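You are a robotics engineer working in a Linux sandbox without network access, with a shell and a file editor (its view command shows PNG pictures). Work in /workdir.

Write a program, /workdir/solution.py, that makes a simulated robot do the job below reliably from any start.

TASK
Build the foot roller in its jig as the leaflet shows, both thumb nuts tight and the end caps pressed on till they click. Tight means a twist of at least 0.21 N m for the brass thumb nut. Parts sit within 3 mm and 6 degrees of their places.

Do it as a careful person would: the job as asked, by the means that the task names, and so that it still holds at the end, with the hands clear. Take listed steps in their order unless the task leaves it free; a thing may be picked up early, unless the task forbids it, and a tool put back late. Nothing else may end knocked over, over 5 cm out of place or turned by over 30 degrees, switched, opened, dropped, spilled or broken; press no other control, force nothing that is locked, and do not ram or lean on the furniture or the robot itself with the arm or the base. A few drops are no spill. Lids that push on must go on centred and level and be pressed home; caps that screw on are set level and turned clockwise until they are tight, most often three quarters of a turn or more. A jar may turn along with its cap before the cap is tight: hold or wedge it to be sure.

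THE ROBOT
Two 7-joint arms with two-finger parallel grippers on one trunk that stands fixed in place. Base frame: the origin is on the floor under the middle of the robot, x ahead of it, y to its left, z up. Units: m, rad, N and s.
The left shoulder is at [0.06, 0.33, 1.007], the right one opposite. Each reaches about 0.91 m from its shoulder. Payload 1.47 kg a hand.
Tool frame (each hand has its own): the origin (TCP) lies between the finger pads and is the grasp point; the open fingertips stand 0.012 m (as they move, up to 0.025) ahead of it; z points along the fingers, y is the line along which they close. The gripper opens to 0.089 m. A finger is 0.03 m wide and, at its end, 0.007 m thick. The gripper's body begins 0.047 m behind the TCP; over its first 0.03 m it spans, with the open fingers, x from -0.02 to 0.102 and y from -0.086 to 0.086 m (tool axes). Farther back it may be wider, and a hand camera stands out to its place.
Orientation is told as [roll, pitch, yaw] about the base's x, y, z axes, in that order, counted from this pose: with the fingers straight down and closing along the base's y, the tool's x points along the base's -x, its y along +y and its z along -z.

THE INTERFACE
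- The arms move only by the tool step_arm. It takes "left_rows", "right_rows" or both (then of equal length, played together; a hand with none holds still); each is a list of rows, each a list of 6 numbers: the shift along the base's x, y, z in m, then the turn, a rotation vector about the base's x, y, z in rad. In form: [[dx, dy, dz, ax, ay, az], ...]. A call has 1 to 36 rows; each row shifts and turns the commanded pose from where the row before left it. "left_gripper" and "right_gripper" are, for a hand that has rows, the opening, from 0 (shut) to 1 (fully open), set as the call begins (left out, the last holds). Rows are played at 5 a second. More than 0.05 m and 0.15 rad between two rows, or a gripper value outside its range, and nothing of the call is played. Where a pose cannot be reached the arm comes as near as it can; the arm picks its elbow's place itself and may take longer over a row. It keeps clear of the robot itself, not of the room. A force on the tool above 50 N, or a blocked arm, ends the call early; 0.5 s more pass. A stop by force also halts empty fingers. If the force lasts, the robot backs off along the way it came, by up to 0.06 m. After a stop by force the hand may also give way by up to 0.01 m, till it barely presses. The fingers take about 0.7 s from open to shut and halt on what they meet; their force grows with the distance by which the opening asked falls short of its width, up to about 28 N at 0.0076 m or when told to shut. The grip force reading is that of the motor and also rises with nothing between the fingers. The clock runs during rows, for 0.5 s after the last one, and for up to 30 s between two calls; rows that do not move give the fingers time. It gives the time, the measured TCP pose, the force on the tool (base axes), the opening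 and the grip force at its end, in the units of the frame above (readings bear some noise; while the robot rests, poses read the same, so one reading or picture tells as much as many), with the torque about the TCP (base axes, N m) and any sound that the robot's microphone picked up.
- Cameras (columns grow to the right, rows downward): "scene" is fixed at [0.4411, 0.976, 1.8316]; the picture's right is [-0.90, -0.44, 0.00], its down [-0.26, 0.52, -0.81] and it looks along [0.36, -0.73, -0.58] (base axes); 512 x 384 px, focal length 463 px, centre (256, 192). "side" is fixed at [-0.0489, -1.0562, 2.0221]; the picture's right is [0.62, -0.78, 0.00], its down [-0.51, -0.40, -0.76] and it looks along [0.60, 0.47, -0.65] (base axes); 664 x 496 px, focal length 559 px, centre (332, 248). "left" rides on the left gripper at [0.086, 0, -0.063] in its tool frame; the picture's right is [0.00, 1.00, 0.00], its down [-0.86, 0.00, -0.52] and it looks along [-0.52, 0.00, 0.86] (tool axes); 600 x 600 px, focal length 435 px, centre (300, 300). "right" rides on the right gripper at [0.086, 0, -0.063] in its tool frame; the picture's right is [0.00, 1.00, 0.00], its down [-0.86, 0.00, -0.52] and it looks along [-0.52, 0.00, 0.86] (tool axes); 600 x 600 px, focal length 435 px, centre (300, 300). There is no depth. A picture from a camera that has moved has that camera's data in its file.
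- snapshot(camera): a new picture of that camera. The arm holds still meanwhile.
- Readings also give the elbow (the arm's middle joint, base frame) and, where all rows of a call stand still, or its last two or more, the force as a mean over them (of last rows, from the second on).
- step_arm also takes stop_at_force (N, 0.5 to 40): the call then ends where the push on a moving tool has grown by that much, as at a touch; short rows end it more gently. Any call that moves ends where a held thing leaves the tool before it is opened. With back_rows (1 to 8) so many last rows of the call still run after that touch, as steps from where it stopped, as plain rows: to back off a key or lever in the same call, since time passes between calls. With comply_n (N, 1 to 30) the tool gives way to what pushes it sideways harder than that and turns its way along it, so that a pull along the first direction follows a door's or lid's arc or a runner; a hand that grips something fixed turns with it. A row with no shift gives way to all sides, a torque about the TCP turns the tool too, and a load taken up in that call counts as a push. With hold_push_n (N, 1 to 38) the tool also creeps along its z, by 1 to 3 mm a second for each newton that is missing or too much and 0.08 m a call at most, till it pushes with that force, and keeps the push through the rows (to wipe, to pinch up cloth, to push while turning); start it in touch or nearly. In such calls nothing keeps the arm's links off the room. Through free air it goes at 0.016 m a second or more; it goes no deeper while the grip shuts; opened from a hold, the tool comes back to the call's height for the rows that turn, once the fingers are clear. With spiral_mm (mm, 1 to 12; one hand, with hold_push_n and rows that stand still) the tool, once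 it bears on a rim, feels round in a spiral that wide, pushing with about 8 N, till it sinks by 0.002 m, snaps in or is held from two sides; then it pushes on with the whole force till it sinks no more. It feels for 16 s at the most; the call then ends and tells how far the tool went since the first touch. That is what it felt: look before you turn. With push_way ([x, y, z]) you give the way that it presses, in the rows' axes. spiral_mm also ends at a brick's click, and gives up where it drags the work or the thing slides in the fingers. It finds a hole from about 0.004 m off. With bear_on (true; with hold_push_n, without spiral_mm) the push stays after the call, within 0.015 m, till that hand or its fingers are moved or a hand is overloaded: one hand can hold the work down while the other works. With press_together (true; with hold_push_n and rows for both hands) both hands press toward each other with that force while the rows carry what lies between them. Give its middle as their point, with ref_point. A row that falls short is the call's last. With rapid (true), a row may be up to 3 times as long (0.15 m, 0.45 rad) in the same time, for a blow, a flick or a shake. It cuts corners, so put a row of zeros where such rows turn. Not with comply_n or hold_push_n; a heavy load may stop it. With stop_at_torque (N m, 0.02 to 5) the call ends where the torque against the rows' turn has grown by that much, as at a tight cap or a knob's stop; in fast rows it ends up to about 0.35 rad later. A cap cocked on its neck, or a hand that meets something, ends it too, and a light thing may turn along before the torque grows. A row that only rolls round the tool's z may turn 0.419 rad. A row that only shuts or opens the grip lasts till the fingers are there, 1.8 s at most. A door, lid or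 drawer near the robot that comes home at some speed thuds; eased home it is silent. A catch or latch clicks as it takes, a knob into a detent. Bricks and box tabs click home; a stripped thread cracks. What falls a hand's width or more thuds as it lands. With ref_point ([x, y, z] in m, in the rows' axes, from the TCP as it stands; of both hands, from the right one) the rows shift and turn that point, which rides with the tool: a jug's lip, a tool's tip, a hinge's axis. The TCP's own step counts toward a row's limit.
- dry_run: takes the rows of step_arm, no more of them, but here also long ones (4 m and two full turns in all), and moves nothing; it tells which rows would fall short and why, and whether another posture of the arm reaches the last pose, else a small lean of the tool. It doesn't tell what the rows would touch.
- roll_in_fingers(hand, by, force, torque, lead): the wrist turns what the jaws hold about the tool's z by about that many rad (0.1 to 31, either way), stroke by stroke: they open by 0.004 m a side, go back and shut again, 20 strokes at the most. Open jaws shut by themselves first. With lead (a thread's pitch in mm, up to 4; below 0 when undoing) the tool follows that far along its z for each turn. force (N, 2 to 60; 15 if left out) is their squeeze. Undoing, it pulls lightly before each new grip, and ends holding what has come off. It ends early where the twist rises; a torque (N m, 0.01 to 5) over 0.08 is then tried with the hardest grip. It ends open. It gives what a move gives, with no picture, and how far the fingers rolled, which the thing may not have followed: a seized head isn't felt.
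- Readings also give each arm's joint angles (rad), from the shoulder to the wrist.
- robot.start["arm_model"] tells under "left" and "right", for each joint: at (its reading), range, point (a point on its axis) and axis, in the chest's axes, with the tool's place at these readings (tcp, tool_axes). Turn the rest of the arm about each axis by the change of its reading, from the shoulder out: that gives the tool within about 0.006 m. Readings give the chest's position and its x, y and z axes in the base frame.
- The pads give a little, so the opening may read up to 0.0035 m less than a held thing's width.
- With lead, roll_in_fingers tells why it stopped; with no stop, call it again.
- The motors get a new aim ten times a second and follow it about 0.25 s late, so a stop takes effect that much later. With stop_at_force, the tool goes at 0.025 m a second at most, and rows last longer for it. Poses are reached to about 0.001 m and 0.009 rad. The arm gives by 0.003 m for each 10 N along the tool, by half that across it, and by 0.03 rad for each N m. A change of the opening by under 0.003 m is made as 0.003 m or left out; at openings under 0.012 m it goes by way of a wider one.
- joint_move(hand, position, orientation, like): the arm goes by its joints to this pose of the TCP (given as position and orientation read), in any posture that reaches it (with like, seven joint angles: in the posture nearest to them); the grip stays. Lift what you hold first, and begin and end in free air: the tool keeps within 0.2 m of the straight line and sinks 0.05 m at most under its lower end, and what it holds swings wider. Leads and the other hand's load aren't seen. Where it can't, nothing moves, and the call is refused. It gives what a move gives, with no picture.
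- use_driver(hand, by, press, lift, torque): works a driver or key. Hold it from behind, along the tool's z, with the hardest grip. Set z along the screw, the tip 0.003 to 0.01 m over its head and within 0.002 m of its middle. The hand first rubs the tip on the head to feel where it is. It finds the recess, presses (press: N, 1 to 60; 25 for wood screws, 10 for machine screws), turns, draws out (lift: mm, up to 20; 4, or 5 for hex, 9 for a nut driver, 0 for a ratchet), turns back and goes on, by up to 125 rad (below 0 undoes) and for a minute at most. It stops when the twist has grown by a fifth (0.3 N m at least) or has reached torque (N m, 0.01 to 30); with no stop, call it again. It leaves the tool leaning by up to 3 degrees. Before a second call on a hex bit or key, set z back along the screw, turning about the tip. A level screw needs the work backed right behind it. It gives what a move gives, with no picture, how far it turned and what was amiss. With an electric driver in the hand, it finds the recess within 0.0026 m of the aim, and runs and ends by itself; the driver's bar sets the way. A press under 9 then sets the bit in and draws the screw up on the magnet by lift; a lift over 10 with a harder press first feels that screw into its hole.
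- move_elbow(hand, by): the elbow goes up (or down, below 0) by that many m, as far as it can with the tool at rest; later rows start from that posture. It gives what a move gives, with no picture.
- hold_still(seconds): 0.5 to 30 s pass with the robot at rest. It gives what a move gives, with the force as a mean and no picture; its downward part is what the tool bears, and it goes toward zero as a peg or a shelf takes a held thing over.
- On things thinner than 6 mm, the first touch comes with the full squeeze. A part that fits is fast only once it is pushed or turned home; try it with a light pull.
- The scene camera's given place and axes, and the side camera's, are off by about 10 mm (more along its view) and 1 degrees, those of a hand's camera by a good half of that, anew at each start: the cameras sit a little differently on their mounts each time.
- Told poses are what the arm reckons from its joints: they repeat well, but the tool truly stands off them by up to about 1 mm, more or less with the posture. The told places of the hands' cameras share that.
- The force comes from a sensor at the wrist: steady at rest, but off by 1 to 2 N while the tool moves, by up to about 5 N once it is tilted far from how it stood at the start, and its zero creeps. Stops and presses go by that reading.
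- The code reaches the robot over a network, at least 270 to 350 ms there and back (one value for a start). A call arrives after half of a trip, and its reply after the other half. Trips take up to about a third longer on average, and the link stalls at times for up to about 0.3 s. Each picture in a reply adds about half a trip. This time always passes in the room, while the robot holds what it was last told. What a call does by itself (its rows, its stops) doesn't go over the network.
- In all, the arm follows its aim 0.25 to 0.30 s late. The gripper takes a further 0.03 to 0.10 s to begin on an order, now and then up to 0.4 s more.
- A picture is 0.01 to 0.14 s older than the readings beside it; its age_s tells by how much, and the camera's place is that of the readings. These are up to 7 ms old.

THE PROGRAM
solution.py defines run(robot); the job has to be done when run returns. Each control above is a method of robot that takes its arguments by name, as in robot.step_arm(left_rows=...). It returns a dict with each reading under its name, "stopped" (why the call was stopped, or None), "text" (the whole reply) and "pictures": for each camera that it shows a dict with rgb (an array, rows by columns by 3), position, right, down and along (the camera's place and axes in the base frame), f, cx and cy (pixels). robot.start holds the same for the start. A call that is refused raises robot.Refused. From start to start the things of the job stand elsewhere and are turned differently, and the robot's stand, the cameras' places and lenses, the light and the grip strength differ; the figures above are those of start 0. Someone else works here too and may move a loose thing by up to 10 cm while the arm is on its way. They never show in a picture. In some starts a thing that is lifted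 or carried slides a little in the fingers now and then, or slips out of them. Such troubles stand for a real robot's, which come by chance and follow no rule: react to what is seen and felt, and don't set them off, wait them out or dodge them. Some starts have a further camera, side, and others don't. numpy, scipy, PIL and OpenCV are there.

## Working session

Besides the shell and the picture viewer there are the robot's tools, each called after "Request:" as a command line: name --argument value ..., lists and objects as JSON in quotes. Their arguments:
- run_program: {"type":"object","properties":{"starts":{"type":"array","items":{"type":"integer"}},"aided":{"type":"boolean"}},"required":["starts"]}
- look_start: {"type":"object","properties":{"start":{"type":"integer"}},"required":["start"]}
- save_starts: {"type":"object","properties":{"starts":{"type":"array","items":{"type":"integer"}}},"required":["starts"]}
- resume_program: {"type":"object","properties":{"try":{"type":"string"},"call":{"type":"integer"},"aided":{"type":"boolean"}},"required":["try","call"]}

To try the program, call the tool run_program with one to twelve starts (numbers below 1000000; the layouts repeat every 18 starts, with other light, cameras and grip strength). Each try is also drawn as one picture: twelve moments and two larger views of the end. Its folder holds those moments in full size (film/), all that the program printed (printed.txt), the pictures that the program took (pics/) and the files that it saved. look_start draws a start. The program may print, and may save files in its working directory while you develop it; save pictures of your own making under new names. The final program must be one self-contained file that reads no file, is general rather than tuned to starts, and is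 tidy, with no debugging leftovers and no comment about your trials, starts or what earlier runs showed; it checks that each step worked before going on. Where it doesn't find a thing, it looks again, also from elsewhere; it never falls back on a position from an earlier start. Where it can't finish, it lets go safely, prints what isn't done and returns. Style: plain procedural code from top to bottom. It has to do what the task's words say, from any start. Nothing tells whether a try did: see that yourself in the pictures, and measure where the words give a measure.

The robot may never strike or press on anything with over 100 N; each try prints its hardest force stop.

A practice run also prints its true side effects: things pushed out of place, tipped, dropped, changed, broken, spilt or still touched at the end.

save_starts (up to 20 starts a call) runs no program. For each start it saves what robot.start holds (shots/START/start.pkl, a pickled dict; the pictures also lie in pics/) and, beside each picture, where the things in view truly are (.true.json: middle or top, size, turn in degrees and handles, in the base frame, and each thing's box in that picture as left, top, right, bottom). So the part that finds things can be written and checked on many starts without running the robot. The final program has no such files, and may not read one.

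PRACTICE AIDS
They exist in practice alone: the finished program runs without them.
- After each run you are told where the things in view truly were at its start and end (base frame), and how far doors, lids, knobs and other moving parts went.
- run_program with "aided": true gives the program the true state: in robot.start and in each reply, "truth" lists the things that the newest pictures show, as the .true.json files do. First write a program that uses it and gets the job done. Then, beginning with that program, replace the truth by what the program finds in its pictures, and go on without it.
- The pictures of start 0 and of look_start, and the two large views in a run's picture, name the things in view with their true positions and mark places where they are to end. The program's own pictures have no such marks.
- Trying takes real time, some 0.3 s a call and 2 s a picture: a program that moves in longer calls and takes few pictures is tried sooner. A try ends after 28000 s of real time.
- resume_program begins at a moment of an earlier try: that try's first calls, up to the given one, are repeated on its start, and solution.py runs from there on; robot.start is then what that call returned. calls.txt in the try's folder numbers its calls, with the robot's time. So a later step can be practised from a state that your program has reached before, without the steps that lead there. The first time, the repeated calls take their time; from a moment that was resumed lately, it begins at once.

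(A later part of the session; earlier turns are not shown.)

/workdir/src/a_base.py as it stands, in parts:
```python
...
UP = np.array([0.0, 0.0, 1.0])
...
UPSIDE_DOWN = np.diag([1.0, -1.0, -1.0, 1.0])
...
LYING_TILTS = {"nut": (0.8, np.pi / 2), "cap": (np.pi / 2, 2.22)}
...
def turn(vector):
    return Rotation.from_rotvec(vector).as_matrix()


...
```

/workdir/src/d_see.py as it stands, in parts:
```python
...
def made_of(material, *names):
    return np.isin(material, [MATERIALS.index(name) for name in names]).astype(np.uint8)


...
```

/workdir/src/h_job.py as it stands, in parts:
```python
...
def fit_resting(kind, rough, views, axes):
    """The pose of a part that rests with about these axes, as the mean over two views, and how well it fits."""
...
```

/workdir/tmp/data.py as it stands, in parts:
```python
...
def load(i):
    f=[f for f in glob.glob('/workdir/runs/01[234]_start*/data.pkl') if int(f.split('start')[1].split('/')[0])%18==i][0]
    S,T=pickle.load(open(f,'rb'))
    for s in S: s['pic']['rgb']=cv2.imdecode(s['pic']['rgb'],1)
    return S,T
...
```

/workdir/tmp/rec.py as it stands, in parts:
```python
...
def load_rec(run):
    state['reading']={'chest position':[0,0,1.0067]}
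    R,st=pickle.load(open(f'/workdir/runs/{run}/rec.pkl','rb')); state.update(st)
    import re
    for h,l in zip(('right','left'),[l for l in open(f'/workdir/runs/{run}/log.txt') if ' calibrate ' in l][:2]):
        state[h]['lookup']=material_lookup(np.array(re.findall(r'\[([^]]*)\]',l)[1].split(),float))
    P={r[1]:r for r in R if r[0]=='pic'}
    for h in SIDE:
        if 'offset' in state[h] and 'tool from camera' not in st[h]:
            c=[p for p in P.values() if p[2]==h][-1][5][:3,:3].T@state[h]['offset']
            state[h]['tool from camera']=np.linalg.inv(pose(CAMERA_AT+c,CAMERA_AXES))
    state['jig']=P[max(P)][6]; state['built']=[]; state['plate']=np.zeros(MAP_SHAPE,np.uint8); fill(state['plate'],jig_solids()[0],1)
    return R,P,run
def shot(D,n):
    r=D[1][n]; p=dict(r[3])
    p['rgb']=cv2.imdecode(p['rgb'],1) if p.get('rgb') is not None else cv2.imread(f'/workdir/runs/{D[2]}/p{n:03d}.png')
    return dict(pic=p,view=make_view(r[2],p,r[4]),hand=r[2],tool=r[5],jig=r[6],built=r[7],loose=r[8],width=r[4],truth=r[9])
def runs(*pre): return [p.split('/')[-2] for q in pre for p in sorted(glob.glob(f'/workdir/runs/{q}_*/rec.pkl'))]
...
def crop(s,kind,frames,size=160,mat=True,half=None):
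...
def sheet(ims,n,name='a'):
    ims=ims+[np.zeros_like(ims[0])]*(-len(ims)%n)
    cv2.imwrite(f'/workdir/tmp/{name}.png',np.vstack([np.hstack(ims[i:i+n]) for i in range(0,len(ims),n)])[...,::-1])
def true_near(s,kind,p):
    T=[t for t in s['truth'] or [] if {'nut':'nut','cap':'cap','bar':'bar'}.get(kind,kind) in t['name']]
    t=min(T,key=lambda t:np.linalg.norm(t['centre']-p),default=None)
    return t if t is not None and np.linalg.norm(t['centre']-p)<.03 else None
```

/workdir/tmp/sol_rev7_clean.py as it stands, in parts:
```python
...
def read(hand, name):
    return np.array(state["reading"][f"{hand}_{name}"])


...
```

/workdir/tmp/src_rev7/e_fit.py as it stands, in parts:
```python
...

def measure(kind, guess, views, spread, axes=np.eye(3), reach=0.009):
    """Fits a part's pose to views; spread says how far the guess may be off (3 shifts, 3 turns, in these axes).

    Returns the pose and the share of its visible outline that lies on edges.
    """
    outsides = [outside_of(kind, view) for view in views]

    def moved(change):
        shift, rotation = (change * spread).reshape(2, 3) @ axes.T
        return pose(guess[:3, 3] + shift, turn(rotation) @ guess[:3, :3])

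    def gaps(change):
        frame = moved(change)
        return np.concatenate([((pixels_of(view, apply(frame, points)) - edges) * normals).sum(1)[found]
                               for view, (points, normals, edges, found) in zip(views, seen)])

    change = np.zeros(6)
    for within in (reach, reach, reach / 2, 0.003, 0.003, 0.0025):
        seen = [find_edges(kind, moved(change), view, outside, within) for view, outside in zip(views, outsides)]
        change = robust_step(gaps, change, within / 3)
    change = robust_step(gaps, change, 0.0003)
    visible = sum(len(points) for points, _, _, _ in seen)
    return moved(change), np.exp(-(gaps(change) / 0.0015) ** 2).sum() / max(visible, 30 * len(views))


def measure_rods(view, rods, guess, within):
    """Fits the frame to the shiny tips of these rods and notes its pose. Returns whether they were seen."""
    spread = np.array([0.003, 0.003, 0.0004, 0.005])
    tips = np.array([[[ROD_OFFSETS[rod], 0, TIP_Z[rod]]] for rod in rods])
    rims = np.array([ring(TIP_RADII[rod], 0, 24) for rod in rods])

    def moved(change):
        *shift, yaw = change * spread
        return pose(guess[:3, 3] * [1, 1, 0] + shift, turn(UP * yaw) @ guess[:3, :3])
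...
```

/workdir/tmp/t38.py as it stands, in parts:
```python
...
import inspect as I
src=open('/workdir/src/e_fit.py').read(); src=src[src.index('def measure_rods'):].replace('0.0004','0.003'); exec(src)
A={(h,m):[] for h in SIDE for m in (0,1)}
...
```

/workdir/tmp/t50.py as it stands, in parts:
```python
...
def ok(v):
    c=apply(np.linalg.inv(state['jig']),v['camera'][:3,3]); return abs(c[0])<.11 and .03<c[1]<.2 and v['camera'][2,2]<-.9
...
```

Request:
run_program --starts '[0,1,2,4,5,7]' --aided true

```text
start 0: the program ran to its end; ended at 763 s after 331 calls; force stops 0; side effects: none; picture: runs/025_start0/film.png
truly, at the start (base frame, m): ribbed roller middle [0.648, 0.2, 0.768], turned -81.0 degrees; studded roller middle [0.734, 0.142, 0.768], turned -81.0 degrees; studded roller middle [0.678, -0.541, 0.768], turned -90.0 degrees; ribbed roller middle [0.682, -0.01, 0.768], turned -81.0 degrees; studded roller middle [0.678, -0.399, 0.768], turned -90.0 degrees; jade roller middle [0.628, 0.129, 0.768], turned -135.0 degrees; jade roller middle [0.764, 0.068, 0.768], turned -168.0 degrees; studded roller middle [0.678, -0.612, 0.768], turned -90.0 degrees; ribbed roller middle [0.705, 0.201, 0.768], turned 94.0 degrees; studded roller middle [0.678, -0.47, 0.768], turned -90.0 degrees; studded roller middle [0.671, 0.06, 0.768], turned -81.0 degrees; ribbed roller middle [0.757, 0.002, 0.768], turned -81.0 degrees; side bar middle [0.76, -0.505, 0.757], turned -90.0 degrees; brass thumb nut middle [0.608, -0.399, 0.758], turned 90.0 degrees; black end cap middle [0.587, -0.522, 0.757], turned 134.0 degrees; brass thumb nut middle [0.608, -0.47, 0.758], turned 90.0 degrees
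truly, at the end (base frame, m): ribbed roller middle [0.648, 0.2, 0.768], turned -81.0 degrees; studded roller middle [0.734, 0.142, 0.768], turned -81.0 degrees; studded roller middle [0.678, -0.541, 0.768], turned -90.0 degrees; ribbed roller middle [0.682, -0.01, 0.768], turned -81.0 degrees; studded roller middle [0.678, -0.399, 0.768], turned -90.0 degrees; jade roller middle [0.628, 0.129, 0.768], turned -135.0 degrees; jade roller middle [0.764, 0.068, 0.768], turned -168.0 degrees; studded roller middle [0.678, -0.612, 0.768], turned -90.0 degrees; ribbed roller middle [0.705, 0.201, 0.768], turned 94.0 degrees; studded roller middle [0.678, -0.47, 0.768], turned -90.0 degrees; studded roller middle [0.671, 0.06, 0.768], turned -81.0 degrees; ribbed roller middle [0.757, 0.002, 0.768], turned -81.0 degrees; side bar middle [0.76, -0.505, 0.757], turned -90.0 degrees; brass thumb nut middle [0.656, -0.167, 0.753], turned 34.0 degrees; black end cap middle [0.639, -0.239, 0.749], turned 53.0 degrees; brass thumb nut middle [0.608, -0.47, 0.758], turned 90.0 degrees
cap False 5; nut True 0; nut True 2; The foot roller is built.
t=763 pics=73

start 1: the program ran to its end; ended at 580 s after 285 calls; force stops 0; side effects: none; picture: runs/025_start1/film.png
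truly, at the start (base frame, m): ribbed roller middle [0.652, 0.211, 0.768], turned -90.0 degrees; studded roller middle [0.728, 0.14, 0.768], turned -90.0 degrees; studded roller middle [0.678, -0.541, 0.768], turned -90.0 degrees; ribbed roller middle [0.652, -0.002, 0.768], turned -90.0 degrees; studded roller middle [0.678, -0.399, 0.768], turned -90.0 degrees; jade roller middle [0.652, 0.14, 0.768], turned -90.0 degrees; jade roller middle [0.796, 0.09, 0.759], turned 103.0 degrees; studded roller middle [0.657, -0.611, 0.768], turned -168.0 degrees; ribbed roller middle [0.751, 0.197, 0.768], turned -177.0 degrees; studded roller middle [0.678, -0.47, 0.768], turned -90.0 degrees; studded roller middle [0.652, 0.069, 0.768], turned -90.0 degrees; ribbed roller middle [0.728, -0.002, 0.768], turned -90.0 degrees; side bar middle [0.76, -0.505, 0.757], turned -90.0 degrees; brass thumb nut middle [0.608, -0.399, 0.758], turned 90.0 degrees; black end cap middle [0.611, -0.523, 0.757], turned -103.0 degrees; brass thumb nut middle [0.608, -0.47, 0.758], turned 90.0 degrees
truly, at the end (base frame, m): ribbed roller middle [0.652, 0.211, 0.768], turned -90.0 degrees; studded roller middle [0.728, 0.14, 0.768], turned -90.0 degrees; studded roller middle [0.678, -0.541, 0.768], turned -90.0 degrees; ribbed roller middle [0.652, -0.002, 0.768], turned -90.0 degrees; studded roller middle [0.678, -0.399, 0.768], turned -90.0 degrees; jade roller middle [0.652, 0.14, 0.768], turned -90.0 degrees; jade roller middle [0.796, 0.09, 0.759], turned 103.0 degrees; studded roller middle [0.657, -0.611, 0.768], turned -168.0 degrees; ribbed roller middle [0.751, 0.197, 0.768], turned -177.0 degrees; studded roller middle [0.678, -0.47, 0.768], turned -90.0 degrees; studded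 roller middle [0.652, 0.069, 0.768], turned -90.0 degrees; ribbed roller middle [0.728, -0.002, 0.768], turned -90.0 degrees; side bar middle [0.76, -0.505, 0.757], turned -90.0 degrees; brass thumb nut middle [0.688, -0.089, 0.761], turned 76.0 degrees; brass thumb nut middle [0.608, -0.47, 0.758], turned 90.0 degrees; black end cap middle [0.608, -0.612, 0.757], turned 90.0 degrees
cap False 5; nut False 5; The foot roller is built.
t=580 pics=73

start 2: the program ran to its end; ended at 594 s after 264 calls; force stops 0; side effects: none; picture: runs/025_start2/film.png
truly, at the start (base frame, m): ribbed roller middle [0.505, 0.305, 0.768], turned -91.0 degrees; studded roller middle [0.565, 0.243, 0.768], turned -125.0 degrees; studded roller middle [0.528, -0.441, 0.768], turned -90.0 degrees; ribbed roller middle [0.5, 0.092, 0.768], turned -91.0 degrees; studded roller middle [0.528, -0.299, 0.768], turned -90.0 degrees; jade roller middle [0.503, 0.234, 0.768], turned -91.0 degrees; jade roller middle [0.595, 0.15, 0.768], turned 58.0 degrees; studded roller middle [0.523, -0.502, 0.768], turned -156.0 degrees; ribbed roller middle [0.581, 0.304, 0.768], turned -91.0 degrees; studded roller middle [0.528, -0.37, 0.768], turned -90.0 degrees; studded roller middle [0.502, 0.163, 0.768], turned -91.0 degrees; ribbed roller middle [0.576, 0.091, 0.768], turned -91.0 degrees; side bar middle [0.61, -0.405, 0.757], turned -90.0 degrees; brass thumb nut middle [0.458, -0.299, 0.758], turned 90.0 degrees; black end cap middle [0.458, -0.441, 0.757], turned 90.0 degrees; brass thumb nut middle [0.458, -0.37, 0.758], turned 90.0 degrees
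truly, at the end (base frame, m): ribbed roller middle [0.505, 0.305, 0.768], turned -91.0 degrees; studded roller middle [0.565, 0.243, 0.768], turned -125.0 degrees; studded roller middle [0.528, -0.441, 0.768], turned -90.0 degrees; ribbed roller middle [0.5, 0.092, 0.768], turned -91.0 degrees; studded roller middle [0.528, -0.299, 0.768], turned -90.0 degrees; jade roller middle [0.503, 0.234, 0.768], turned -91.0 degrees; jade roller middle [0.595, 0.15, 0.768], turned 58.0 degrees; studded roller middle [0.523, -0.502, 0.768], turned -156.0 degrees; ribbed roller middle [0.581, 0.304, 0.768], turned -91.0 degrees; studded roller middle [0.528, -0.37, 0.768], turned -90.0 degrees; studded roller middle [0.502, 0.163, 0.768], turned -91.0 degrees; ribbed roller middle [0.576, 0.091, 0.768], turned -91.0 degrees; side bar middle [0.61, -0.405, 0.757], turned -90.0 degrees; brass thumb nut middle [0.537, -0.075, 0.761], turned 3.0 degrees; black end cap middle [0.496, -0.076, 0.749], turned -150.0 degrees; brass thumb nut middle [0.458, -0.37, 0.758], turned 90.0 degrees
cap False 5; nut True 1; nut False 0; The foot roller is built.
t=594 pics=66

start 4: the program ran to its end; ended at 611 s after 285 calls; force stops 0; side effects: none; picture: runs/025_start4/film.png
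truly, at the start (base frame, m): ribbed roller middle [0.496, 0.213, 0.768], turned -90.0 degrees; studded roller middle [0.598, 0.156, 0.768], turned -170.0 degrees; studded roller middle [0.528, -0.541, 0.768], turned -90.0 degrees; ribbed roller middle [0.496, 0.0, 0.768], turned -90.0 degrees; studded roller middle [0.528, -0.399, 0.768], turned -90.0 degrees; jade roller middle [0.516, 0.142, 0.768], turned -180.0 degrees; jade roller middle [0.572, 0.071, 0.768], turned -90.0 degrees; studded roller middle [0.528, -0.612, 0.768], turned -90.0 degrees; ribbed roller middle [0.572, 0.213, 0.768], turned -90.0 degrees; studded roller middle [0.528, -0.47, 0.768], turned -90.0 degrees; studded roller middle [0.496, 0.071, 0.768], turned -90.0 degrees; ribbed roller middle [0.572, 0.0, 0.768], turned -90.0 degrees; side bar middle [0.61, -0.505, 0.757], turned -90.0 degrees; brass thumb nut middle [0.458, -0.399, 0.758], turned 90.0 degrees; black end cap middle [0.458, -0.541, 0.757], turned 90.0 degrees; brass thumb nut middle [0.458, -0.47, 0.758], turned 90.0 degrees
truly, at the end (base frame, m): ribbed roller middle [0.496, 0.213, 0.768], turned -90.0 degrees; studded roller middle [0.598, 0.156, 0.768], turned -170.0 degrees; studded roller middle [0.528, -0.541, 0.768], turned -90.0 degrees; ribbed roller middle [0.496, 0.0, 0.768], turned -90.0 degrees; studded roller middle [0.528, -0.399, 0.768], turned -90.0 degrees; jade roller middle [0.516, 0.142, 0.768], turned -180.0 degrees; jade roller middle [0.572, 0.071, 0.768], turned -90.0 degrees; studded roller middle [0.528, -0.612, 0.768], turned -90.0 degrees; ribbed roller middle [0.572, 0.213, 0.768], turned -90.0 degrees; studded roller middle [0.528, -0.47, 0.768], turned -90.0 degrees; studded roller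 middle [0.496, 0.071, 0.768], turned -90.0 degrees; ribbed roller middle [0.572, 0.0, 0.768], turned -90.0 degrees; side bar middle [0.61, -0.505, 0.757], turned -90.0 degrees; brass thumb nut middle [0.459, -0.138, 0.753], turned 1.0 degrees; black end cap middle [0.537, -0.11, 0.761], turned 117.0 degrees; brass thumb nut middle [0.458, -0.47, 0.758], turned 90.0 degrees
cap True 1; nut True 1; cap False 0; The foot roller is built.
t=611 pics=64

start 5: the program ran to its end; ended at 659 s after 312 calls; force stops 0; side effects: none; picture: runs/025_start5/film.png
truly, at the start (base frame, m): ribbed roller middle [0.662, 0.411, 0.768], turned -93.0 degrees; studded roller middle [0.786, 0.285, 0.763], turned 98.0 degrees; studded roller middle [0.678, -0.351, 0.768], turned -21.0 degrees; ribbed roller middle [0.649, 0.198, 0.768], turned -93.0 degrees; studded roller middle [0.678, -0.199, 0.768], turned -90.0 degrees; jade roller middle [0.658, 0.34, 0.768], turned -93.0 degrees; jade roller middle [0.729, 0.264, 0.768], turned -93.0 degrees; studded roller middle [0.66, -0.444, 0.768], turned 174.0 degrees; ribbed roller middle [0.749, 0.35, 0.768], turned 132.0 degrees; studded roller middle [0.678, -0.27, 0.768], turned -90.0 degrees; studded roller middle [0.653, 0.269, 0.768], turned -93.0 degrees; ribbed roller middle [0.725, 0.193, 0.768], turned -93.0 degrees; side bar middle [0.76, -0.305, 0.757], turned -90.0 degrees; brass thumb nut middle [0.608, -0.199, 0.758], turned 90.0 degrees; black end cap middle [0.608, -0.341, 0.757], turned 90.0 degrees; brass thumb nut middle [0.608, -0.27, 0.758], turned 90.0 degrees
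truly, at the end (base frame, m): ribbed roller middle [0.662, 0.411, 0.768], turned -93.0 degrees; studded roller middle [0.786, 0.285, 0.763], turned 98.0 degrees; studded roller middle [0.678, -0.351, 0.768], turned -21.0 degrees; ribbed roller middle [0.649, 0.198, 0.768], turned -93.0 degrees; studded roller middle [0.678, -0.199, 0.768], turned -90.0 degrees; jade roller middle [0.658, 0.34, 0.768], turned -93.0 degrees; jade roller middle [0.729, 0.264, 0.768], turned -93.0 degrees; studded roller middle [0.66, -0.444, 0.768], turned 174.0 degrees; ribbed roller middle [0.749, 0.35, 0.768], turned 132.0 degrees; studded roller middle [0.678, -0.27, 0.768], turned -90.0 degrees; studded roller middle [0.653, 0.269, 0.768], turned -93.0 degrees; ribbed roller middle [0.725, 0.193, 0.768], turned -93.0 degrees; side bar middle [0.76, -0.305, 0.757], turned -90.0 degrees; brass thumb nut middle [0.665, -0.015, 0.753], turned 21.0 degrees; black end cap middle [0.573, -0.007, 0.749], turned -30.0 degrees; brass thumb nut middle [0.608, -0.27, 0.758], turned 90.0 degrees
cap True 1; nut False 5; The foot roller is built.
t=659 pics=79

start 7: the program ran to its end; ended at 598 s after 288 calls; force stops 0; side effects: none; picture: runs/025_start7/film.png
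truly, at the start (base frame, m): ribbed roller middle [0.553, 0.303, 0.768], turned -92.0 degrees; studded roller middle [0.627, 0.23, 0.768], turned -92.0 degrees; studded roller middle [0.578, -0.441, 0.768], turned -90.0 degrees; ribbed roller middle [0.546, 0.09, 0.768], turned -92.0 degrees; studded roller middle [0.578, -0.299, 0.768], turned -90.0 degrees; jade roller middle [0.551, 0.232, 0.768], turned -92.0 degrees; jade roller middle [0.728, 0.168, 0.759], turned -107.0 degrees; studded roller middle [0.562, -0.503, 0.768], turned 13.0 degrees; ribbed roller middle [0.629, 0.301, 0.768], turned -92.0 degrees; studded roller middle [0.578, -0.37, 0.768], turned -90.0 degrees; studded roller middle [0.548, 0.161, 0.768], turned -92.0 degrees; ribbed roller middle [0.622, 0.088, 0.768], turned -92.0 degrees; side bar middle [0.66, -0.405, 0.757], turned -90.0 degrees; brass thumb nut middle [0.508, -0.299, 0.758], turned 90.0 degrees; black end cap middle [0.508, -0.441, 0.757], turned 90.0 degrees; brass thumb nut middle [0.508, -0.37, 0.758], turned 90.0 degrees
truly, at the end (base frame, m): ribbed roller middle [0.553, 0.303, 0.768], turned -92.0 degrees; studded roller middle [0.627, 0.23, 0.768], turned -92.0 degrees; studded roller middle [0.578, -0.441, 0.768], turned -90.0 degrees; ribbed roller middle [0.546, 0.09, 0.768], turned -92.0 degrees; studded roller middle [0.578, -0.299, 0.768], turned -90.0 degrees; jade roller middle [0.551, 0.232, 0.768], turned -92.0 degrees; jade roller middle [0.728, 0.168, 0.759], turned -107.0 degrees; studded roller middle [0.562, -0.503, 0.768], turned 13.0 degrees; ribbed roller middle [0.629, 0.301, 0.768], turned -92.0 degrees; studded roller middle [0.578, -0.37, 0.768], turned -90.0 degrees; studded roller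 middle [0.548, 0.161, 0.768], turned -92.0 degrees; ribbed roller middle [0.622, 0.088, 0.768], turned -92.0 degrees; side bar middle [0.66, -0.405, 0.757], turned -90.0 degrees; brass thumb nut middle [0.588, -0.101, 0.761], turned 86.0 degrees; black end cap middle [0.596, -0.129, 0.761], turned 162.0 degrees; brass thumb nut middle [0.508, -0.37, 0.758], turned 90.0 degrees
cap True 1; nut False 5; cap False 0; The foot roller is built.
t=598 pics=71
```

```bash
cd /workdir; cat > tmp/xs.sh <<'EOF'
for r in "$@"; do echo "== $r"; grep -E "DROP|FIT|SPOT|RECOVERED|RESULT|< plan_move|< close_on|< pick_up|> lay_down" /workdir/runs/$r/log.txt | python -c "
import sys,re
o=[]
for l in sys.stdin:
    l=re.sub(r'\s+',' ',l.strip()); t,l=l.split(' ',1); l=l.replace('array','').replace('. ,',',').replace('.,',',').replace(' ,',',').replace('([','[').replace('])',']').replace('[ ','[')
    if 'plan_move' in l: l='plan:'+('NONE' if '= None' in l else 'direct' if ',None)' in l else 'via')
    if 'lay_down' in l: l='lay'
    if 'close_on = True' in l: continue
    l=l.replace('< ','').replace(' = ',':')
    if l[:4]=='DROP': l='\n'+t+' '+l
    o.append(l)
s='; '.join(o); s=s[s.index('\n'):]
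print(re.sub(r'(RESULT[^;]*);[^\n]*',r'\1',s).strip())
"; done
EOF
bash tmp/xs.sh 025_start{0,1,2,4,5,7}
```

```text
== 025_start0
77.2 DROP cap [-0.031 0.046] 0.18; plan:direct; FIT cap [14, 15] fit 127 1.14 true (127, [-1, 0, 1.], [-0.04, 0.09, 0.75]); plan:NONE; plan:NONE; FIT cap [16, 17] fit 127 1.16 true (127, [-2, -0, 1.], [-0.04, 0.09, 0.75]); plan:NONE; plan:NONE; FIT cap [18, 19] fit 127 1.12 true (127, [-1, 0, 1.], [-0.04, 0.09, 0.75]); plan:NONE; plan:NONE; FIT cap [20, 21] fit 127 1.14 true (127, [-1, -0, 1.], [-0.04, 0.09, 0.75]); plan:NONE; plan:NONE; FIT cap [22, 23] fit 127 1.16 true (127, [-2, -0, 1.], [-0.04, 0.09, 0.75]); plan:NONE; plan:NONE; FIT cap [24, 25] fit 127 1.12 true (127, [-1, 0, 1.], [-0.04, 0.09, 0.75]); plan:NONE; RESULT cap False 5 152 s
280.4 DROP nut [0.012 0.045] 0.00; plan:direct; FIT nut [33, 34] fit 0 0.90 true (0, [-0, 1, -3.], [0.011, 0.045, 0.762]); plan:direct; pick_up:True; RECOVERED? nut True (0, [0, 0.3, -2.7]); lay; RESULT nut True 0 62 s
476.4 DROP nut [0.038 0.046] 0.07; plan:direct; FIT nut [53, 54] fit 90 0.86 true (90, [-1, -0, 1.], [0.041, 0.087, 0.754]); plan:direct; pick_up:True; RECOVERED? nut False (1, [-1, 0.2, -0.8]); lay; plan:direct; FIT nut [57, 58] fit 90 0.86 true (90, [-1, -0, 1.], [0.041, 0.088, 0.754]); plan:direct; pick_up:True; RECOVERED? nut False (1, [-1.5, -0.2, -1.1]); lay; plan:direct; FIT nut [61, 62] fit 90 0.87 true (90, [-1, 0, 1.], [0.041, 0.087, 0.754]); plan:direct; pick_up:True; RECOVERED? nut True (1, [-2.8, 0.4, 13.5]); lay; RESULT nut True 2 185 s
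== 025_start1
112.2 DROP cap [-0.032 0.043] 0.00; plan:direct; FIT cap [18, 19] fit 90 0.90 true (90, [1, 1, -0.], [-0.033, 0.09, 0.748]); plan:NONE; plan:NONE; FIT cap [20, 21] fit 90 0.96 true (90, [0, -1, -0.], [-0.033, 0.09, 0.748]); plan:NONE; plan:NONE; FIT cap [22, 23] fit 90 0.90 true (90, [0, 1, -0.], [-0.033, 0.09, 0.748]); plan:NONE; plan:NONE; FIT cap [24, 25] fit 90 0.90 true (90, [1, 1, -0.], [-0.033, 0.09, 0.748]); plan:NONE; plan:NONE; FIT cap [26, 27] fit 90 1.01 true (90, [0, -1, -0.], [-0.033, 0.09, 0.748]); plan:NONE; plan:NONE; FIT cap [28, 29] fit 90 0.90 true (90, [0, 1, -0.], [-0.033, 0.09, 0.748]); plan:NONE; RESULT cap False 5 111 s
271.5 DROP nut [0.112 0.042] 0.00; plan:NONE; FIT nut [37, 38] fit 0 0.92 true (0, [0, 2, -2.], [0.11, 0.041, 0.76 ]); plan:NONE; plan:NONE; FIT nut [39, 40] fit 0 0.91 true (0, [1, 1, -2.], [0.11, 0.041, 0.76 ]); plan:NONE; plan:NONE; FIT nut [41, 42] fit 0 0.88 true (0, [-0, 2, -2.], [0.11, 0.041, 0.76 ]); plan:NONE; plan:NONE; FIT nut [43, 44] fit 0 0.91 true (0, [0, 2, -2.], [0.11, 0.041, 0.76 ]); plan:NONE; plan:NONE; FIT nut [45, 46] fit 0 0.92 true (0, [1, 1, -2.], [0.11, 0.041, 0.76 ]); plan:NONE; plan:NONE; FIT nut [47, 48] fit 0 0.89 true (0, [-0, 2, -2.], [0.11, 0.041, 0.76 ]); plan:NONE; RESULT nut False 5 102 s
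== 025_start2
77.6 DROP cap [-0.046 0.046] 0.27; plan:direct; FIT cap [14, 15] fit 127 0.78 true (87, [4, -0, 1.], [-0.048, 0.064, 0.749]); plan:NONE; plan:NONE; FIT cap [16, 17] fit 127 0.76 true (87, [4, -0, 1.], [-0.048, 0.064, 0.749]); plan:NONE; plan:NONE; FIT cap [18, 19] fit 127 0.81 true (87, [5, -0, 1.], [-0.048, 0.064, 0.749]); plan:NONE; plan:NONE; FIT cap [20, 21] fit 127 0.80 true (87, [4, -0, 1.], [-0.048, 0.064, 0.749]); plan:NONE; plan:NONE; FIT cap [22, 23] fit 127 0.75 true (87, [4, -0, 1.], [-0.048, 0.064, 0.749]); plan:NONE; plan:NONE; FIT cap [24, 25] fit 127 0.80 true (87, [4, -0, 1.], [-0.048, 0.064, 0.749]); plan:NONE; RESULT cap False 5 159 s
299.4 DROP nut [-0.068 0.06 ] 0.88; plan:direct; FIT nut [33, 34] fit 46 0.87 true (27, [-2, -0, -0.], [-0.058, 0.063, 0.753]); plan:NONE; plan:NONE; FIT nut [35, 36] fit 0 0.87 true (27, [-1, 0, -4.], [-0.058, 0.063, 0.753]); plan:direct; pick_up:True; RECOVERED? nut True (23, [-0.6, -1.4, -3.4]); lay; RESULT nut True 1 77 s
491.1 DROP nut [0.025 0.047] 0.07; RESULT nut False 0 27 s
== 025_start4
99.5 DROP cap [-0.013 0.044] 0.00; plan:direct; FIT cap [16, 17] fit 90 0.87 true (90, [-0, 0, -0.], [-0.02, 0.088, 0.749]); plan:via; pick_up:True; lay; plan:direct; FIT cap [19, 20] fit 90 0.93 true (90, [-0, 1, -0.], [-0.001, 0.164, 0.749]); plan:direct; pick_up:True; RECOVERED? cap True (3, [-0.3, -0.1, 1.1]); lay; RESULT cap True 1 125 s
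272.1 DROP nut [0.031 0.048] 0.00; plan:direct; FIT nut [30, 31] fit 180 1.17 true (180, [0, 1, 1.], [0.005, 0.093, 0.75 ]); plan:via; pick_up:True; lay; plan:direct; FIT nut [34, 35] fit 90 0.91 true (90, [-0, 0, 1.], [0.059, 0.121, 0.754]); plan:direct; pick_up:True; RECOVERED? nut True (0, [-0.4, -1.2, -1.6]); lay; RESULT nut True 1 120 s
444.4 DROP cap [0.093 0.044] 0.00; SPOT 48 true (89, [2, 0, -4.], [0.09, 0.043, 0.761]); plan:NONE; RESULT cap False 0 38 s
== 025_start5
154.1 DROP cap [0. 0.044] 0.00; plan:direct; FIT cap [28, 29] fit 180 1.17 true (180, [0, -0, -0.], [-0.014, 0.139, 0.748]); plan:via; pick_up:True; lay; plan:direct; FIT cap [32, 33] fit 90 0.96 true (90, [1, -0, -0.], [-0.007, 0.159, 0.749]); plan:direct; pick_up:True; RECOVERED? cap True (0, [0.2, -0.5, -1. ]); lay; RESULT cap True 1 133 s
333.4 DROP nut [-0.031 0.049] 0.33; plan:direct; FIT nut [43, 44] fit 90 0.88 true (90, [1, -0, 1.], [-0.015, 0.065, 0.754]); plan:NONE; plan:NONE; FIT nut [45, 46] fit 90 0.87 true (90, [1, -0, 1.], [-0.015, 0.065, 0.754]); plan:NONE; plan:NONE; FIT nut [47, 48] fit 90 0.86 true (90, [1, -0, 1.], [-0.015, 0.065, 0.754]); plan:NONE; plan:NONE; FIT nut [49, 50] fit 90 0.88 true (90, [1, -0, 1.], [-0.015, 0.065, 0.754]); plan:NONE; plan:NONE; FIT nut [51, 52] fit 90 0.86 true (90, [1, -1, 1.], [-0.015, 0.065, 0.754]); plan:NONE; plan:NONE; FIT nut [53, 54] fit 90 0.88 true (90, [1, -0, 1.], [-0.015, 0.065, 0.754]); plan:NONE; RESULT nut False 5 105 s
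== 025_start7
99.7 DROP cap [0.018 0.046] 0.00; plan:direct; FIT cap [16, 17] fit 90 0.85 true (90, [0, -0, -0.], [0.007, 0.126, 0.749]); plan:via; pick_up:True; lay; plan:direct; FIT cap [19, 20] fit 0 0.86 true (90, [-1, -2, -1.], [-0.001, 0.165, 0.749]); plan:direct; pick_up:True; RECOVERED? cap True (90, [-0.2, 1.4, -1. ]); lay; RESULT cap True 1 113 s
263.2 DROP nut [-0.002 0.044] 0.00; plan:NONE; FIT nut [31, 32] fit 0 0.90 true (0, [-1, 1, -2.], [-0.002, 0.042, 0.759]); plan:NONE; plan:NONE; FIT nut [33, 34] fit 0 0.93 true (0, [-0, 1, -2.], [-0.002, 0.042, 0.759]); plan:NONE; plan:NONE; FIT nut [35, 36] fit 46 0.92 true (0, [0, 2, 1.], [-0.002, 0.042, 0.759]); plan:NONE; plan:NONE; FIT nut [37, 38] fit 0 0.88 true (0, [-1, 1, -2.], [-0.002, 0.042, 0.759]); plan:NONE; plan:NONE; FIT nut [39, 40] fit 0 0.93 true (0, [-0, 1, -2.], [-0.002, 0.042, 0.759]); plan:NONE; plan:NONE; FIT nut [41, 42] fit 46 0.92 true (0, [0, 2, 1.], [-0.002, 0.042, 0.759]); plan:NONE; RESULT nut False 5 110 s
445.5 DROP cap [-0.031 0.056] 0.63; SPOT 55 true (90, [-5, 5, -4.], [-0.03, 0.034, 0.759]); plan:NONE; RESULT cap False 0 36 s
```

```bash
cd /workdir/tmp && cat > t52.py <<'EOF'
from rec import *
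ims=[]
for run in ['025_start0','025_start4','020_start80','019_start74']:
    D=load_rec(run); M=[r for r in D[0] if r[0]=='measure']
    for a,b in zip(M,M[1:]):
        if np.all(a[4]==1e-6) and a[3]==b[3] and a[1]=='nut' and a[7][1]<.8:
            s=shot(D,a[3][0]); print(run,a[3],'%.2f %.2f'%(a[7][1],b[7][1]),s['tool'][:3,2]); ims.append(crop(s,'nut',[a[2],b[7][0]],230,half=130))
D=load_rec('025_start7'); V=[shot(D,n) for n in (19,20)]
M=[r for r in D[0] if r[0]=='measure' and r[3] in([19],[20])]
sc=sorted([((a[7][1]+b[7][1])/2,a[7][0][:3,2].round(2).tolist()) for a,b in zip(M[::2],M[1::2])])[::-1][:5]; print(sc)
ims+=[crop(s,'cap',[M[0][7][0]],230) for s in V]
sheet(ims,5)
EOF
python t52.py
```

```text
025_start0 [37] 0.51 0.52 [ 0.786  0.205 -0.583]
025_start0 [56] 0.33 0.60 [ 0.861  0.227 -0.455]
025_start0 [60] 0.26 0.63 [ 0.86   0.232 -0.454]
025_start0 [64] 0.38 0.63 [ 0.893  0.001 -0.451]
025_start4 [37] 0.51 0.56 [ 0.952  0.255 -0.17 ]
020_start80 [114] 0.47 0.61 [ 0.938  0.001 -0.346]
019_start74 [101] 0.79 0.97 [ 0.511  0.112 -0.852]
[(np.float64(0.8956728082537353), [-0.04, 1.0, 0.0]), (np.float64(0.8956587116194588), [-0.03, 1.0, 0.0]), (np.float64(0.892366943398435), [-0.04, 1.0, 0.0]), (np.float64(0.8591325314521205), [-0.0, -0.0, 1.0]), (np.float64(0.8358796185926207), [0.0, 0.0, -1.0])]
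```

View /workdir/tmp/a.png

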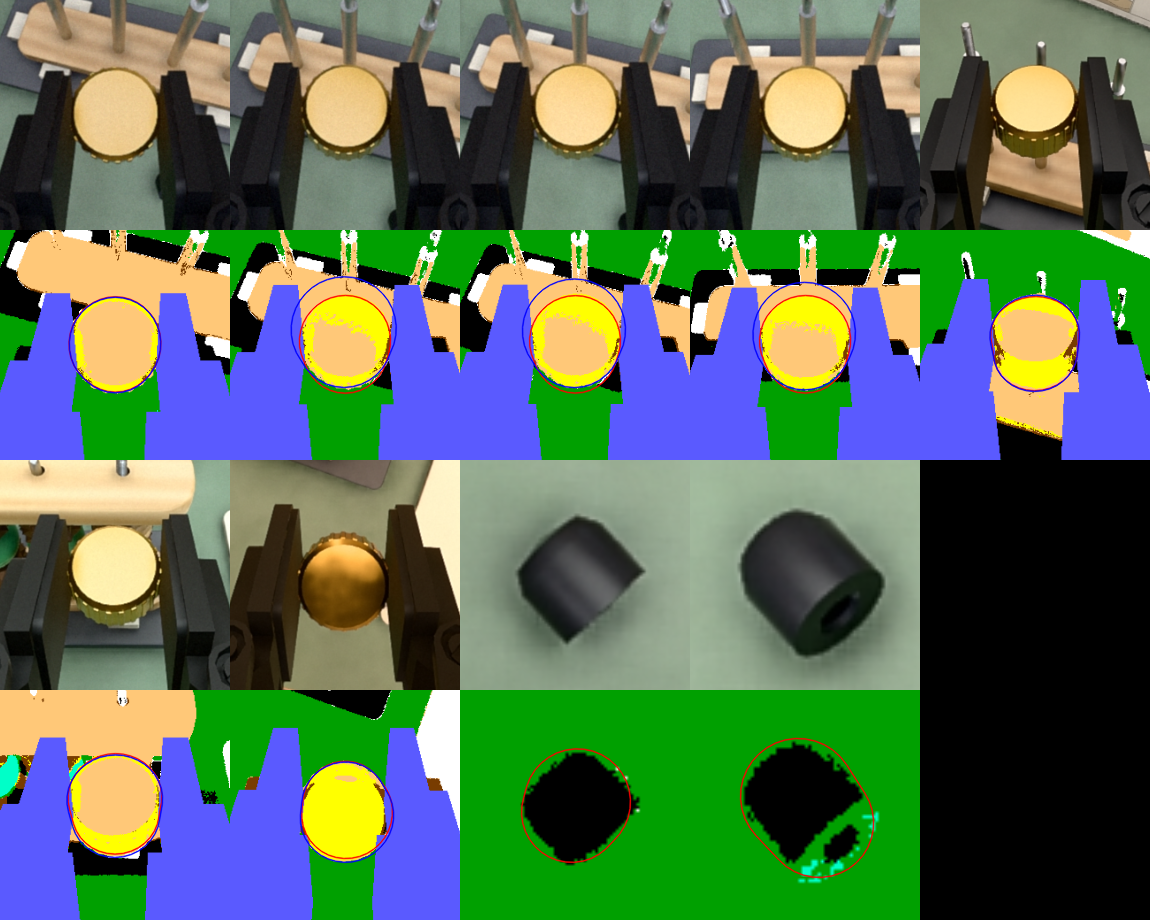

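```bash
cd /workdir/tmp && cat > t53.py <<'EOF'
# posture fits of nuts/caps over all recorded examinations; saves per-posture scores for several tolerances
from rec import *
import dev,sys
kind,variant=sys.argv[1:3]
src=open('/workdir/src/e_fit.py').read(); m=src[src.index('def measure('):src.index('def measure_rods')]
m=m.replace('np.exp(-(gaps(change) / 0.0015) ** 2).sum()','np.exp(-(gaps(change)[:,None] / np.array([.0015,.001,.0007,.0005])) ** 2).sum(0)')
exec(m,dev.__dict__)
if variant=='g':
    o0=dev.outside_of
    dev.outside_of=lambda k,v: cv2.GaussianBlur(1.0-made_of(v['material'],'brass')-.6*made_of(v['material'],'ribbed'),(0,0),1.0) if k=='nut' else o0(k,v)
out=[]
for run in runs('018','019','020','022','025'):
    D=load_rec(run); M=[r for r in D[0] if r[0]=='measure' and r[1]==kind]; i=0; nup=0
    while i<len(M):
        j=i
        while j<len(M) and M[j][3][0] in (M[i][3][0],M[i][3][0]+1): j+=1
        if j-i<20: i+=1; continue
        n=M[i][3][0]; rough=M[i][2]; i=j
        S=[shot(D,n),shot(D,n+1)]; t=true_near(S[1],kind,rough[:3,3])
        if t is None: continue
        if t['tilt']<3:
            nup+=1
            if nup>1 and run[:3]!='025': continue
        V=[s['view'] for s in S]
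        postures = [np.eye(3), UPSIDE_DOWN[:3, :3]]+[turn(UP * k * np.pi / 6) @ turn([0, tilt, 0]) for tilt in LYING_TILTS[kind] for k in range(12)]
        out.append((run,n,t,[fit_resting(kind,rough,V,a) for a in postures]))
pickle.dump(out,open(f'post_{kind}_{variant}.pkl','wb')); print(len(out))
EOF
cat > t54.py <<'EOF'
import pickle,sys,numpy as np
for name in sys.argv[1:]:
    O=pickle.load(open(f'post_{name}.pkl','rb')); print(name,len(O),sum(o[2]['tilt']>3 for o in O))
    for k,tol in enumerate((1.5,1,.7,.5)):
        for prior in (.04,):
            bad=[];err=[];marg=[]
            for run,n,t,fits in O:
                tl=np.degrees(np.arccos(np.clip([f[0][2,2] for f in fits],-1,1))); sc=np.array([f[1][k]+prior*f[0][2,2]**3 for f in fits]); b=sc.argmax(); ok=abs(tl-t['tilt'])<20
                if not ok[b]: bad.append('%s/%d:%d>%d'%(run[1:3]+run[8:],n,t['tilt'],tl[b]))
                else: err.append(np.linalg.norm(fits[b][0][:2,3]-t['centre'][:2])*1e3); marg.append(sc[ok].max()-sc[~ok].max())
            print(' tol',tol,'err',np.percentile(err,[50,95,100]).round(1),'margin',np.percentile(marg,[0,5,20,50]).round(2),'min score %.2f'%min(max(f[1][k] for f in o[3]) for o in O),len(bad),*bad)
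EOF
(python t53.py cap o > o1.txt 2>&1 &  (python t53.py nut o; python t53.py nut g) > o2.txt 2>&1; wait); cat o1.txt o2.txt; python t54.py cap_o nut_o nut_g
```

```text
Traceback (most recent call last):
  File "/workdir/tmp/t53.py", line 13, in <module>
    D=load_rec(run); M=[r for r in D[0] if r[0]=='measure' and r[1]==kind]; i=0; nup=0
  File "/workdir/tmp/rec.py", line 14, in load_rec
    state['jig']=P[max(P)][6]; state['built']=[]; state['plate']=np.zeros(MAP_SHAPE,np.uint8); fill(state['plate'],jig_solids()[0],1)
                                                                                                                   ~~~~~~~~~~^^
  File "<string>", line 363, in jig_solids
  File "<string>", line 99, in apply
TypeError: 'NoneType' object is not subscriptable
Traceback (most recent call last):
  File "/workdir/tmp/t53.py", line 13, in <module>
    D=load_rec(run); M=[r for r in D[0] if r[0]=='measure' and r[1]==kind]; i=0; nup=0
  File "/workdir/tmp/rec.py", line 14, in load_rec
    state['jig']=P[max(P)][6]; state['built']=[]; state['plate']=np.zeros(MAP_SHAPE,np.uint8); fill(state['plate'],jig_solids()[0],1)
                                                                                                                   ~~~~~~~~~~^^
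  File "<string>", line 363, in jig_solids
  File "<string>", line 99, in apply
TypeError: 'NoneType' object is not subscriptable
Traceback (most recent call last):
  File "/workdir/tmp/t53.py", line 13, in <module>
    D=load_rec(run); M=[r for r in D[0] if r[0]=='measure' and r[1]==kind]; i=0; nup=0
  File "/workdir/tmp/rec.py", line 14, in load_rec
    state['jig']=P[max(P)][6]; state['built']=[]; state['plate']=np.zeros(MAP_SHAPE,np.uint8); fill(state['plate'],jig_solids()[0],1)
                                                                                                                   ~~~~~~~~~~^^
  File "<string>", line 363, in jig_solids
  File "<string>", line 99, in apply
TypeError: 'NoneType' object is not subscriptableTraceback (most recent call last):
  File "/workdir/tmp/t54.py", line 3, in <module>
    O=pickle.load(open(f'post_{name}.pkl','rb')); print(name,len(O),sum(o[2]['tilt']>3 for o in O))
                  ~~~~^^^^^^^^^^^^^^^^^^^^^^^^^
FileNotFoundError: [Errno 2] No such file or directory: 'post_cap_o.pkl'
```

```bash
cd /workdir/tmp && sed -i "s/state\['jig'\]=P\[max(P)\]\[6\];/state['jig']=P[max(P)][6] if P[max(P)][6] is not None else np.eye(4);/" rec.py; export OMP_NUM_THREADS=1; time ( (python t53.py cap o > o1.txt 2>&1 &  (python t53.py nut o; python t53.py nut g) > o2.txt 2>&1; wait) ); tail -n 3 o1.txt o2.txt; python t54.py cap_o nut_o nut_g
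```

```text
==> o1.txt <==
127

==> o2.txt <==
117
117
cap_o 127 75
 tol 1.5 err [0.8 1.6 2.7] margin [0.01 0.05 0.11 0.14] min score 0.75 10 25t2/14:87>127 25t2/16:87>127 25t2/18:87>127 25t2/20:87>127 25t2/22:87>127 25t2/24:87>127 25t4/38:90>0 25t7/19:90>0 25t7/43:90>0 25t7/45:90>0
 tol 1 err [0.8 1.6 2.7] margin [0.02 0.06 0.14 0.19] min score 0.69 8 18t13/40:87>127 25t2/16:87>127 25t2/18:87>127 25t2/20:87>127 25t2/22:87>127 25t2/24:87>127 25t4/38:90>0 25t7/43:90>0
 tol 0.7 err [0.8 1.6 2.7] margin [0.02 0.07 0.12 0.24] min score 0.64 9 18t10/40:90>127 18t13/40:87>127 25t2/16:87>127 25t2/18:87>127 25t2/20:87>127 25t2/22:87>127 25t2/24:87>127 25t4/38:90>127 25t7/43:90>0
 tol 0.5 err [0.8 1.6 2.7] margin [0.01 0.06 0.12 0.27] min score 0.57 10 18t10/40:90>127 18t13/40:87>127 18t13/50:90>127 25t2/16:87>127 25t2/18:87>127 25t2/20:87>127 25t2/22:87>127 25t2/24:87>127 25t4/38:90>127 25t7/43:90>127
nut_o 117 48
 tol 1.5 err [0.9 1.8 2.4] margin [0.   0.03 0.06 0.08] min score 0.83 6 25t2/35:27>0 25t2/48:23>0 25t7/35:0>45 25t7/41:0>45 25t7/60:0>45 25t7/62:0>45
 tol 1 err [0.9 1.8 2.4] margin [0.01 0.04 0.09 0.11] min score 0.72 7 25t2/48:23>45 25t7/31:0>45 25t7/35:0>45 25t7/37:0>45 25t7/41:0>45 25t7/60:0>45 25t7/62:0>45
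 tol 0.7 err [0.9 1.8 2.4] margin [0.02 0.04 0.1  0.16] min score 0.61 8 25t2/48:23>45 25t7/31:0>45 25t7/35:0>45 25t7/37:0>45 25t7/41:0>45 25t7/56:0>45 25t7/60:0>45 25t7/62:0>45
 tol 0.5 err [0.9 1.8 2.4] margin [0.   0.03 0.09 0.17] min score 0.51 9 25t1/57:0>45 25t2/48:23>45 25t7/31:0>45 25t7/35:0>45 25t7/37:0>45 25t7/41:0>45 25t7/56:0>45 25t7/60:0>45 25t7/62:0>45
nut_g 117 48
 tol 1.5 err [0.9 1.7 2.2] margin [0.02 0.04 0.07 0.08] min score 0.79 5 25t2/48:23>45 25t7/35:0>45 25t7/41:0>45 25t7/60:0>45 25t7/62:0>45
 tol 1 err [0.9 1.7 2.4] margin [0.02 0.05 0.09 0.12] min score 0.66 5 25t2/48:23>45 25t7/35:0>45 25t7/41:0>45 25t7/60:0>45 25t7/62:0>45
 tol 0.7 err [0.9 1.7 2.2] margin [0.01 0.05 0.09 0.16] min score 0.54 5 25t2/48:23>45 25t7/35:0>45 25t7/41:0>45 25t7/60:0>45 25t7/62:0>45
 tol 0.5 err [0.9 1.7 2.2] margin [0.   0.04 0.08 0.19] min score 0.45 6 25t2/48:23>45 25t7/31:0>45 25t7/35:0>45 25t7/41:0>45 25t7/60:0>45 25t7/62:0>45
real	3m1.593s
user	4m44.904s
sys	0m3.504s
```

```bash
cd /workdir/tmp && cat > t55.py <<'EOF'
from rec import *
O=pickle.load(open('post_cap_o.pkl','rb')); ims=[]
for run,n,t,fits in O:
    if (run[1:3]+run[8:],n) in (('25t2',14),('25t4',38),('25t7',19),('25t7',43),('25t7',45),('18t13',40)):
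        D=load_rec(run); tl=np.degrees(np.arccos(np.clip([f[0][2,2] for f in fits],-1,1))); sc=np.array([f[1][0]+.04*f[0][2,2]**3 for f in fits]); ok=abs(tl-t['tilt'])<20
        a=np.where(ok,sc,-1).argmax(); b=np.where(ok,-1,sc).argmax(); print(run,n,fits[a][1],fits[b][1],fits[a][0][:3,2],(fits[a][0][:3,3]-t['centre'])*1e3)
        for k in (n,n+1):
            s=shot(D,k); s['pic']['rgb']=(255*(s['pic']['rgb']/255)**.6).astype(np.uint8); ims.append(crop(s,'cap',[fits[a][0],fits[b][0]],280,mat=False))
sheet(ims,4)
EOF
python t55.py
```

```text
018_start13 40 [0.807 0.71  0.608 0.512] [0.809 0.75  0.693 0.633] [-0.808 -0.589  0.   ] [-1.289  0.757 -0.303]
025_start2 14 [0.751 0.72  0.683 0.639] [0.778 0.713 0.655 0.597] [-0.998 -0.06  -0.   ] [ 1.565 -0.21  -0.3  ]
025_start4 38 [0.835 0.726 0.62  0.529] [0.866 0.76  0.636 0.507] [-0.503 -0.864  0.   ] [-1.253 -1.37  -0.301]
025_start7 19 [0.897 0.811 0.708 0.601] [0.859 0.751 0.636 0.529] [-0.017  1.     0.   ] [-1.172 -1.984 -0.303]
025_start7 43 [0.813 0.716 0.623 0.531] [0.879 0.769 0.634 0.494] [ 1.    -0.013  0.   ] [-0.175 -1.696 -0.3  ]
025_start7 45 [0.9   0.814 0.711 0.602] [0.861 0.755 0.642 0.539] [-0.011  1.     0.   ] [-1.475 -2.118 -0.303]
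```

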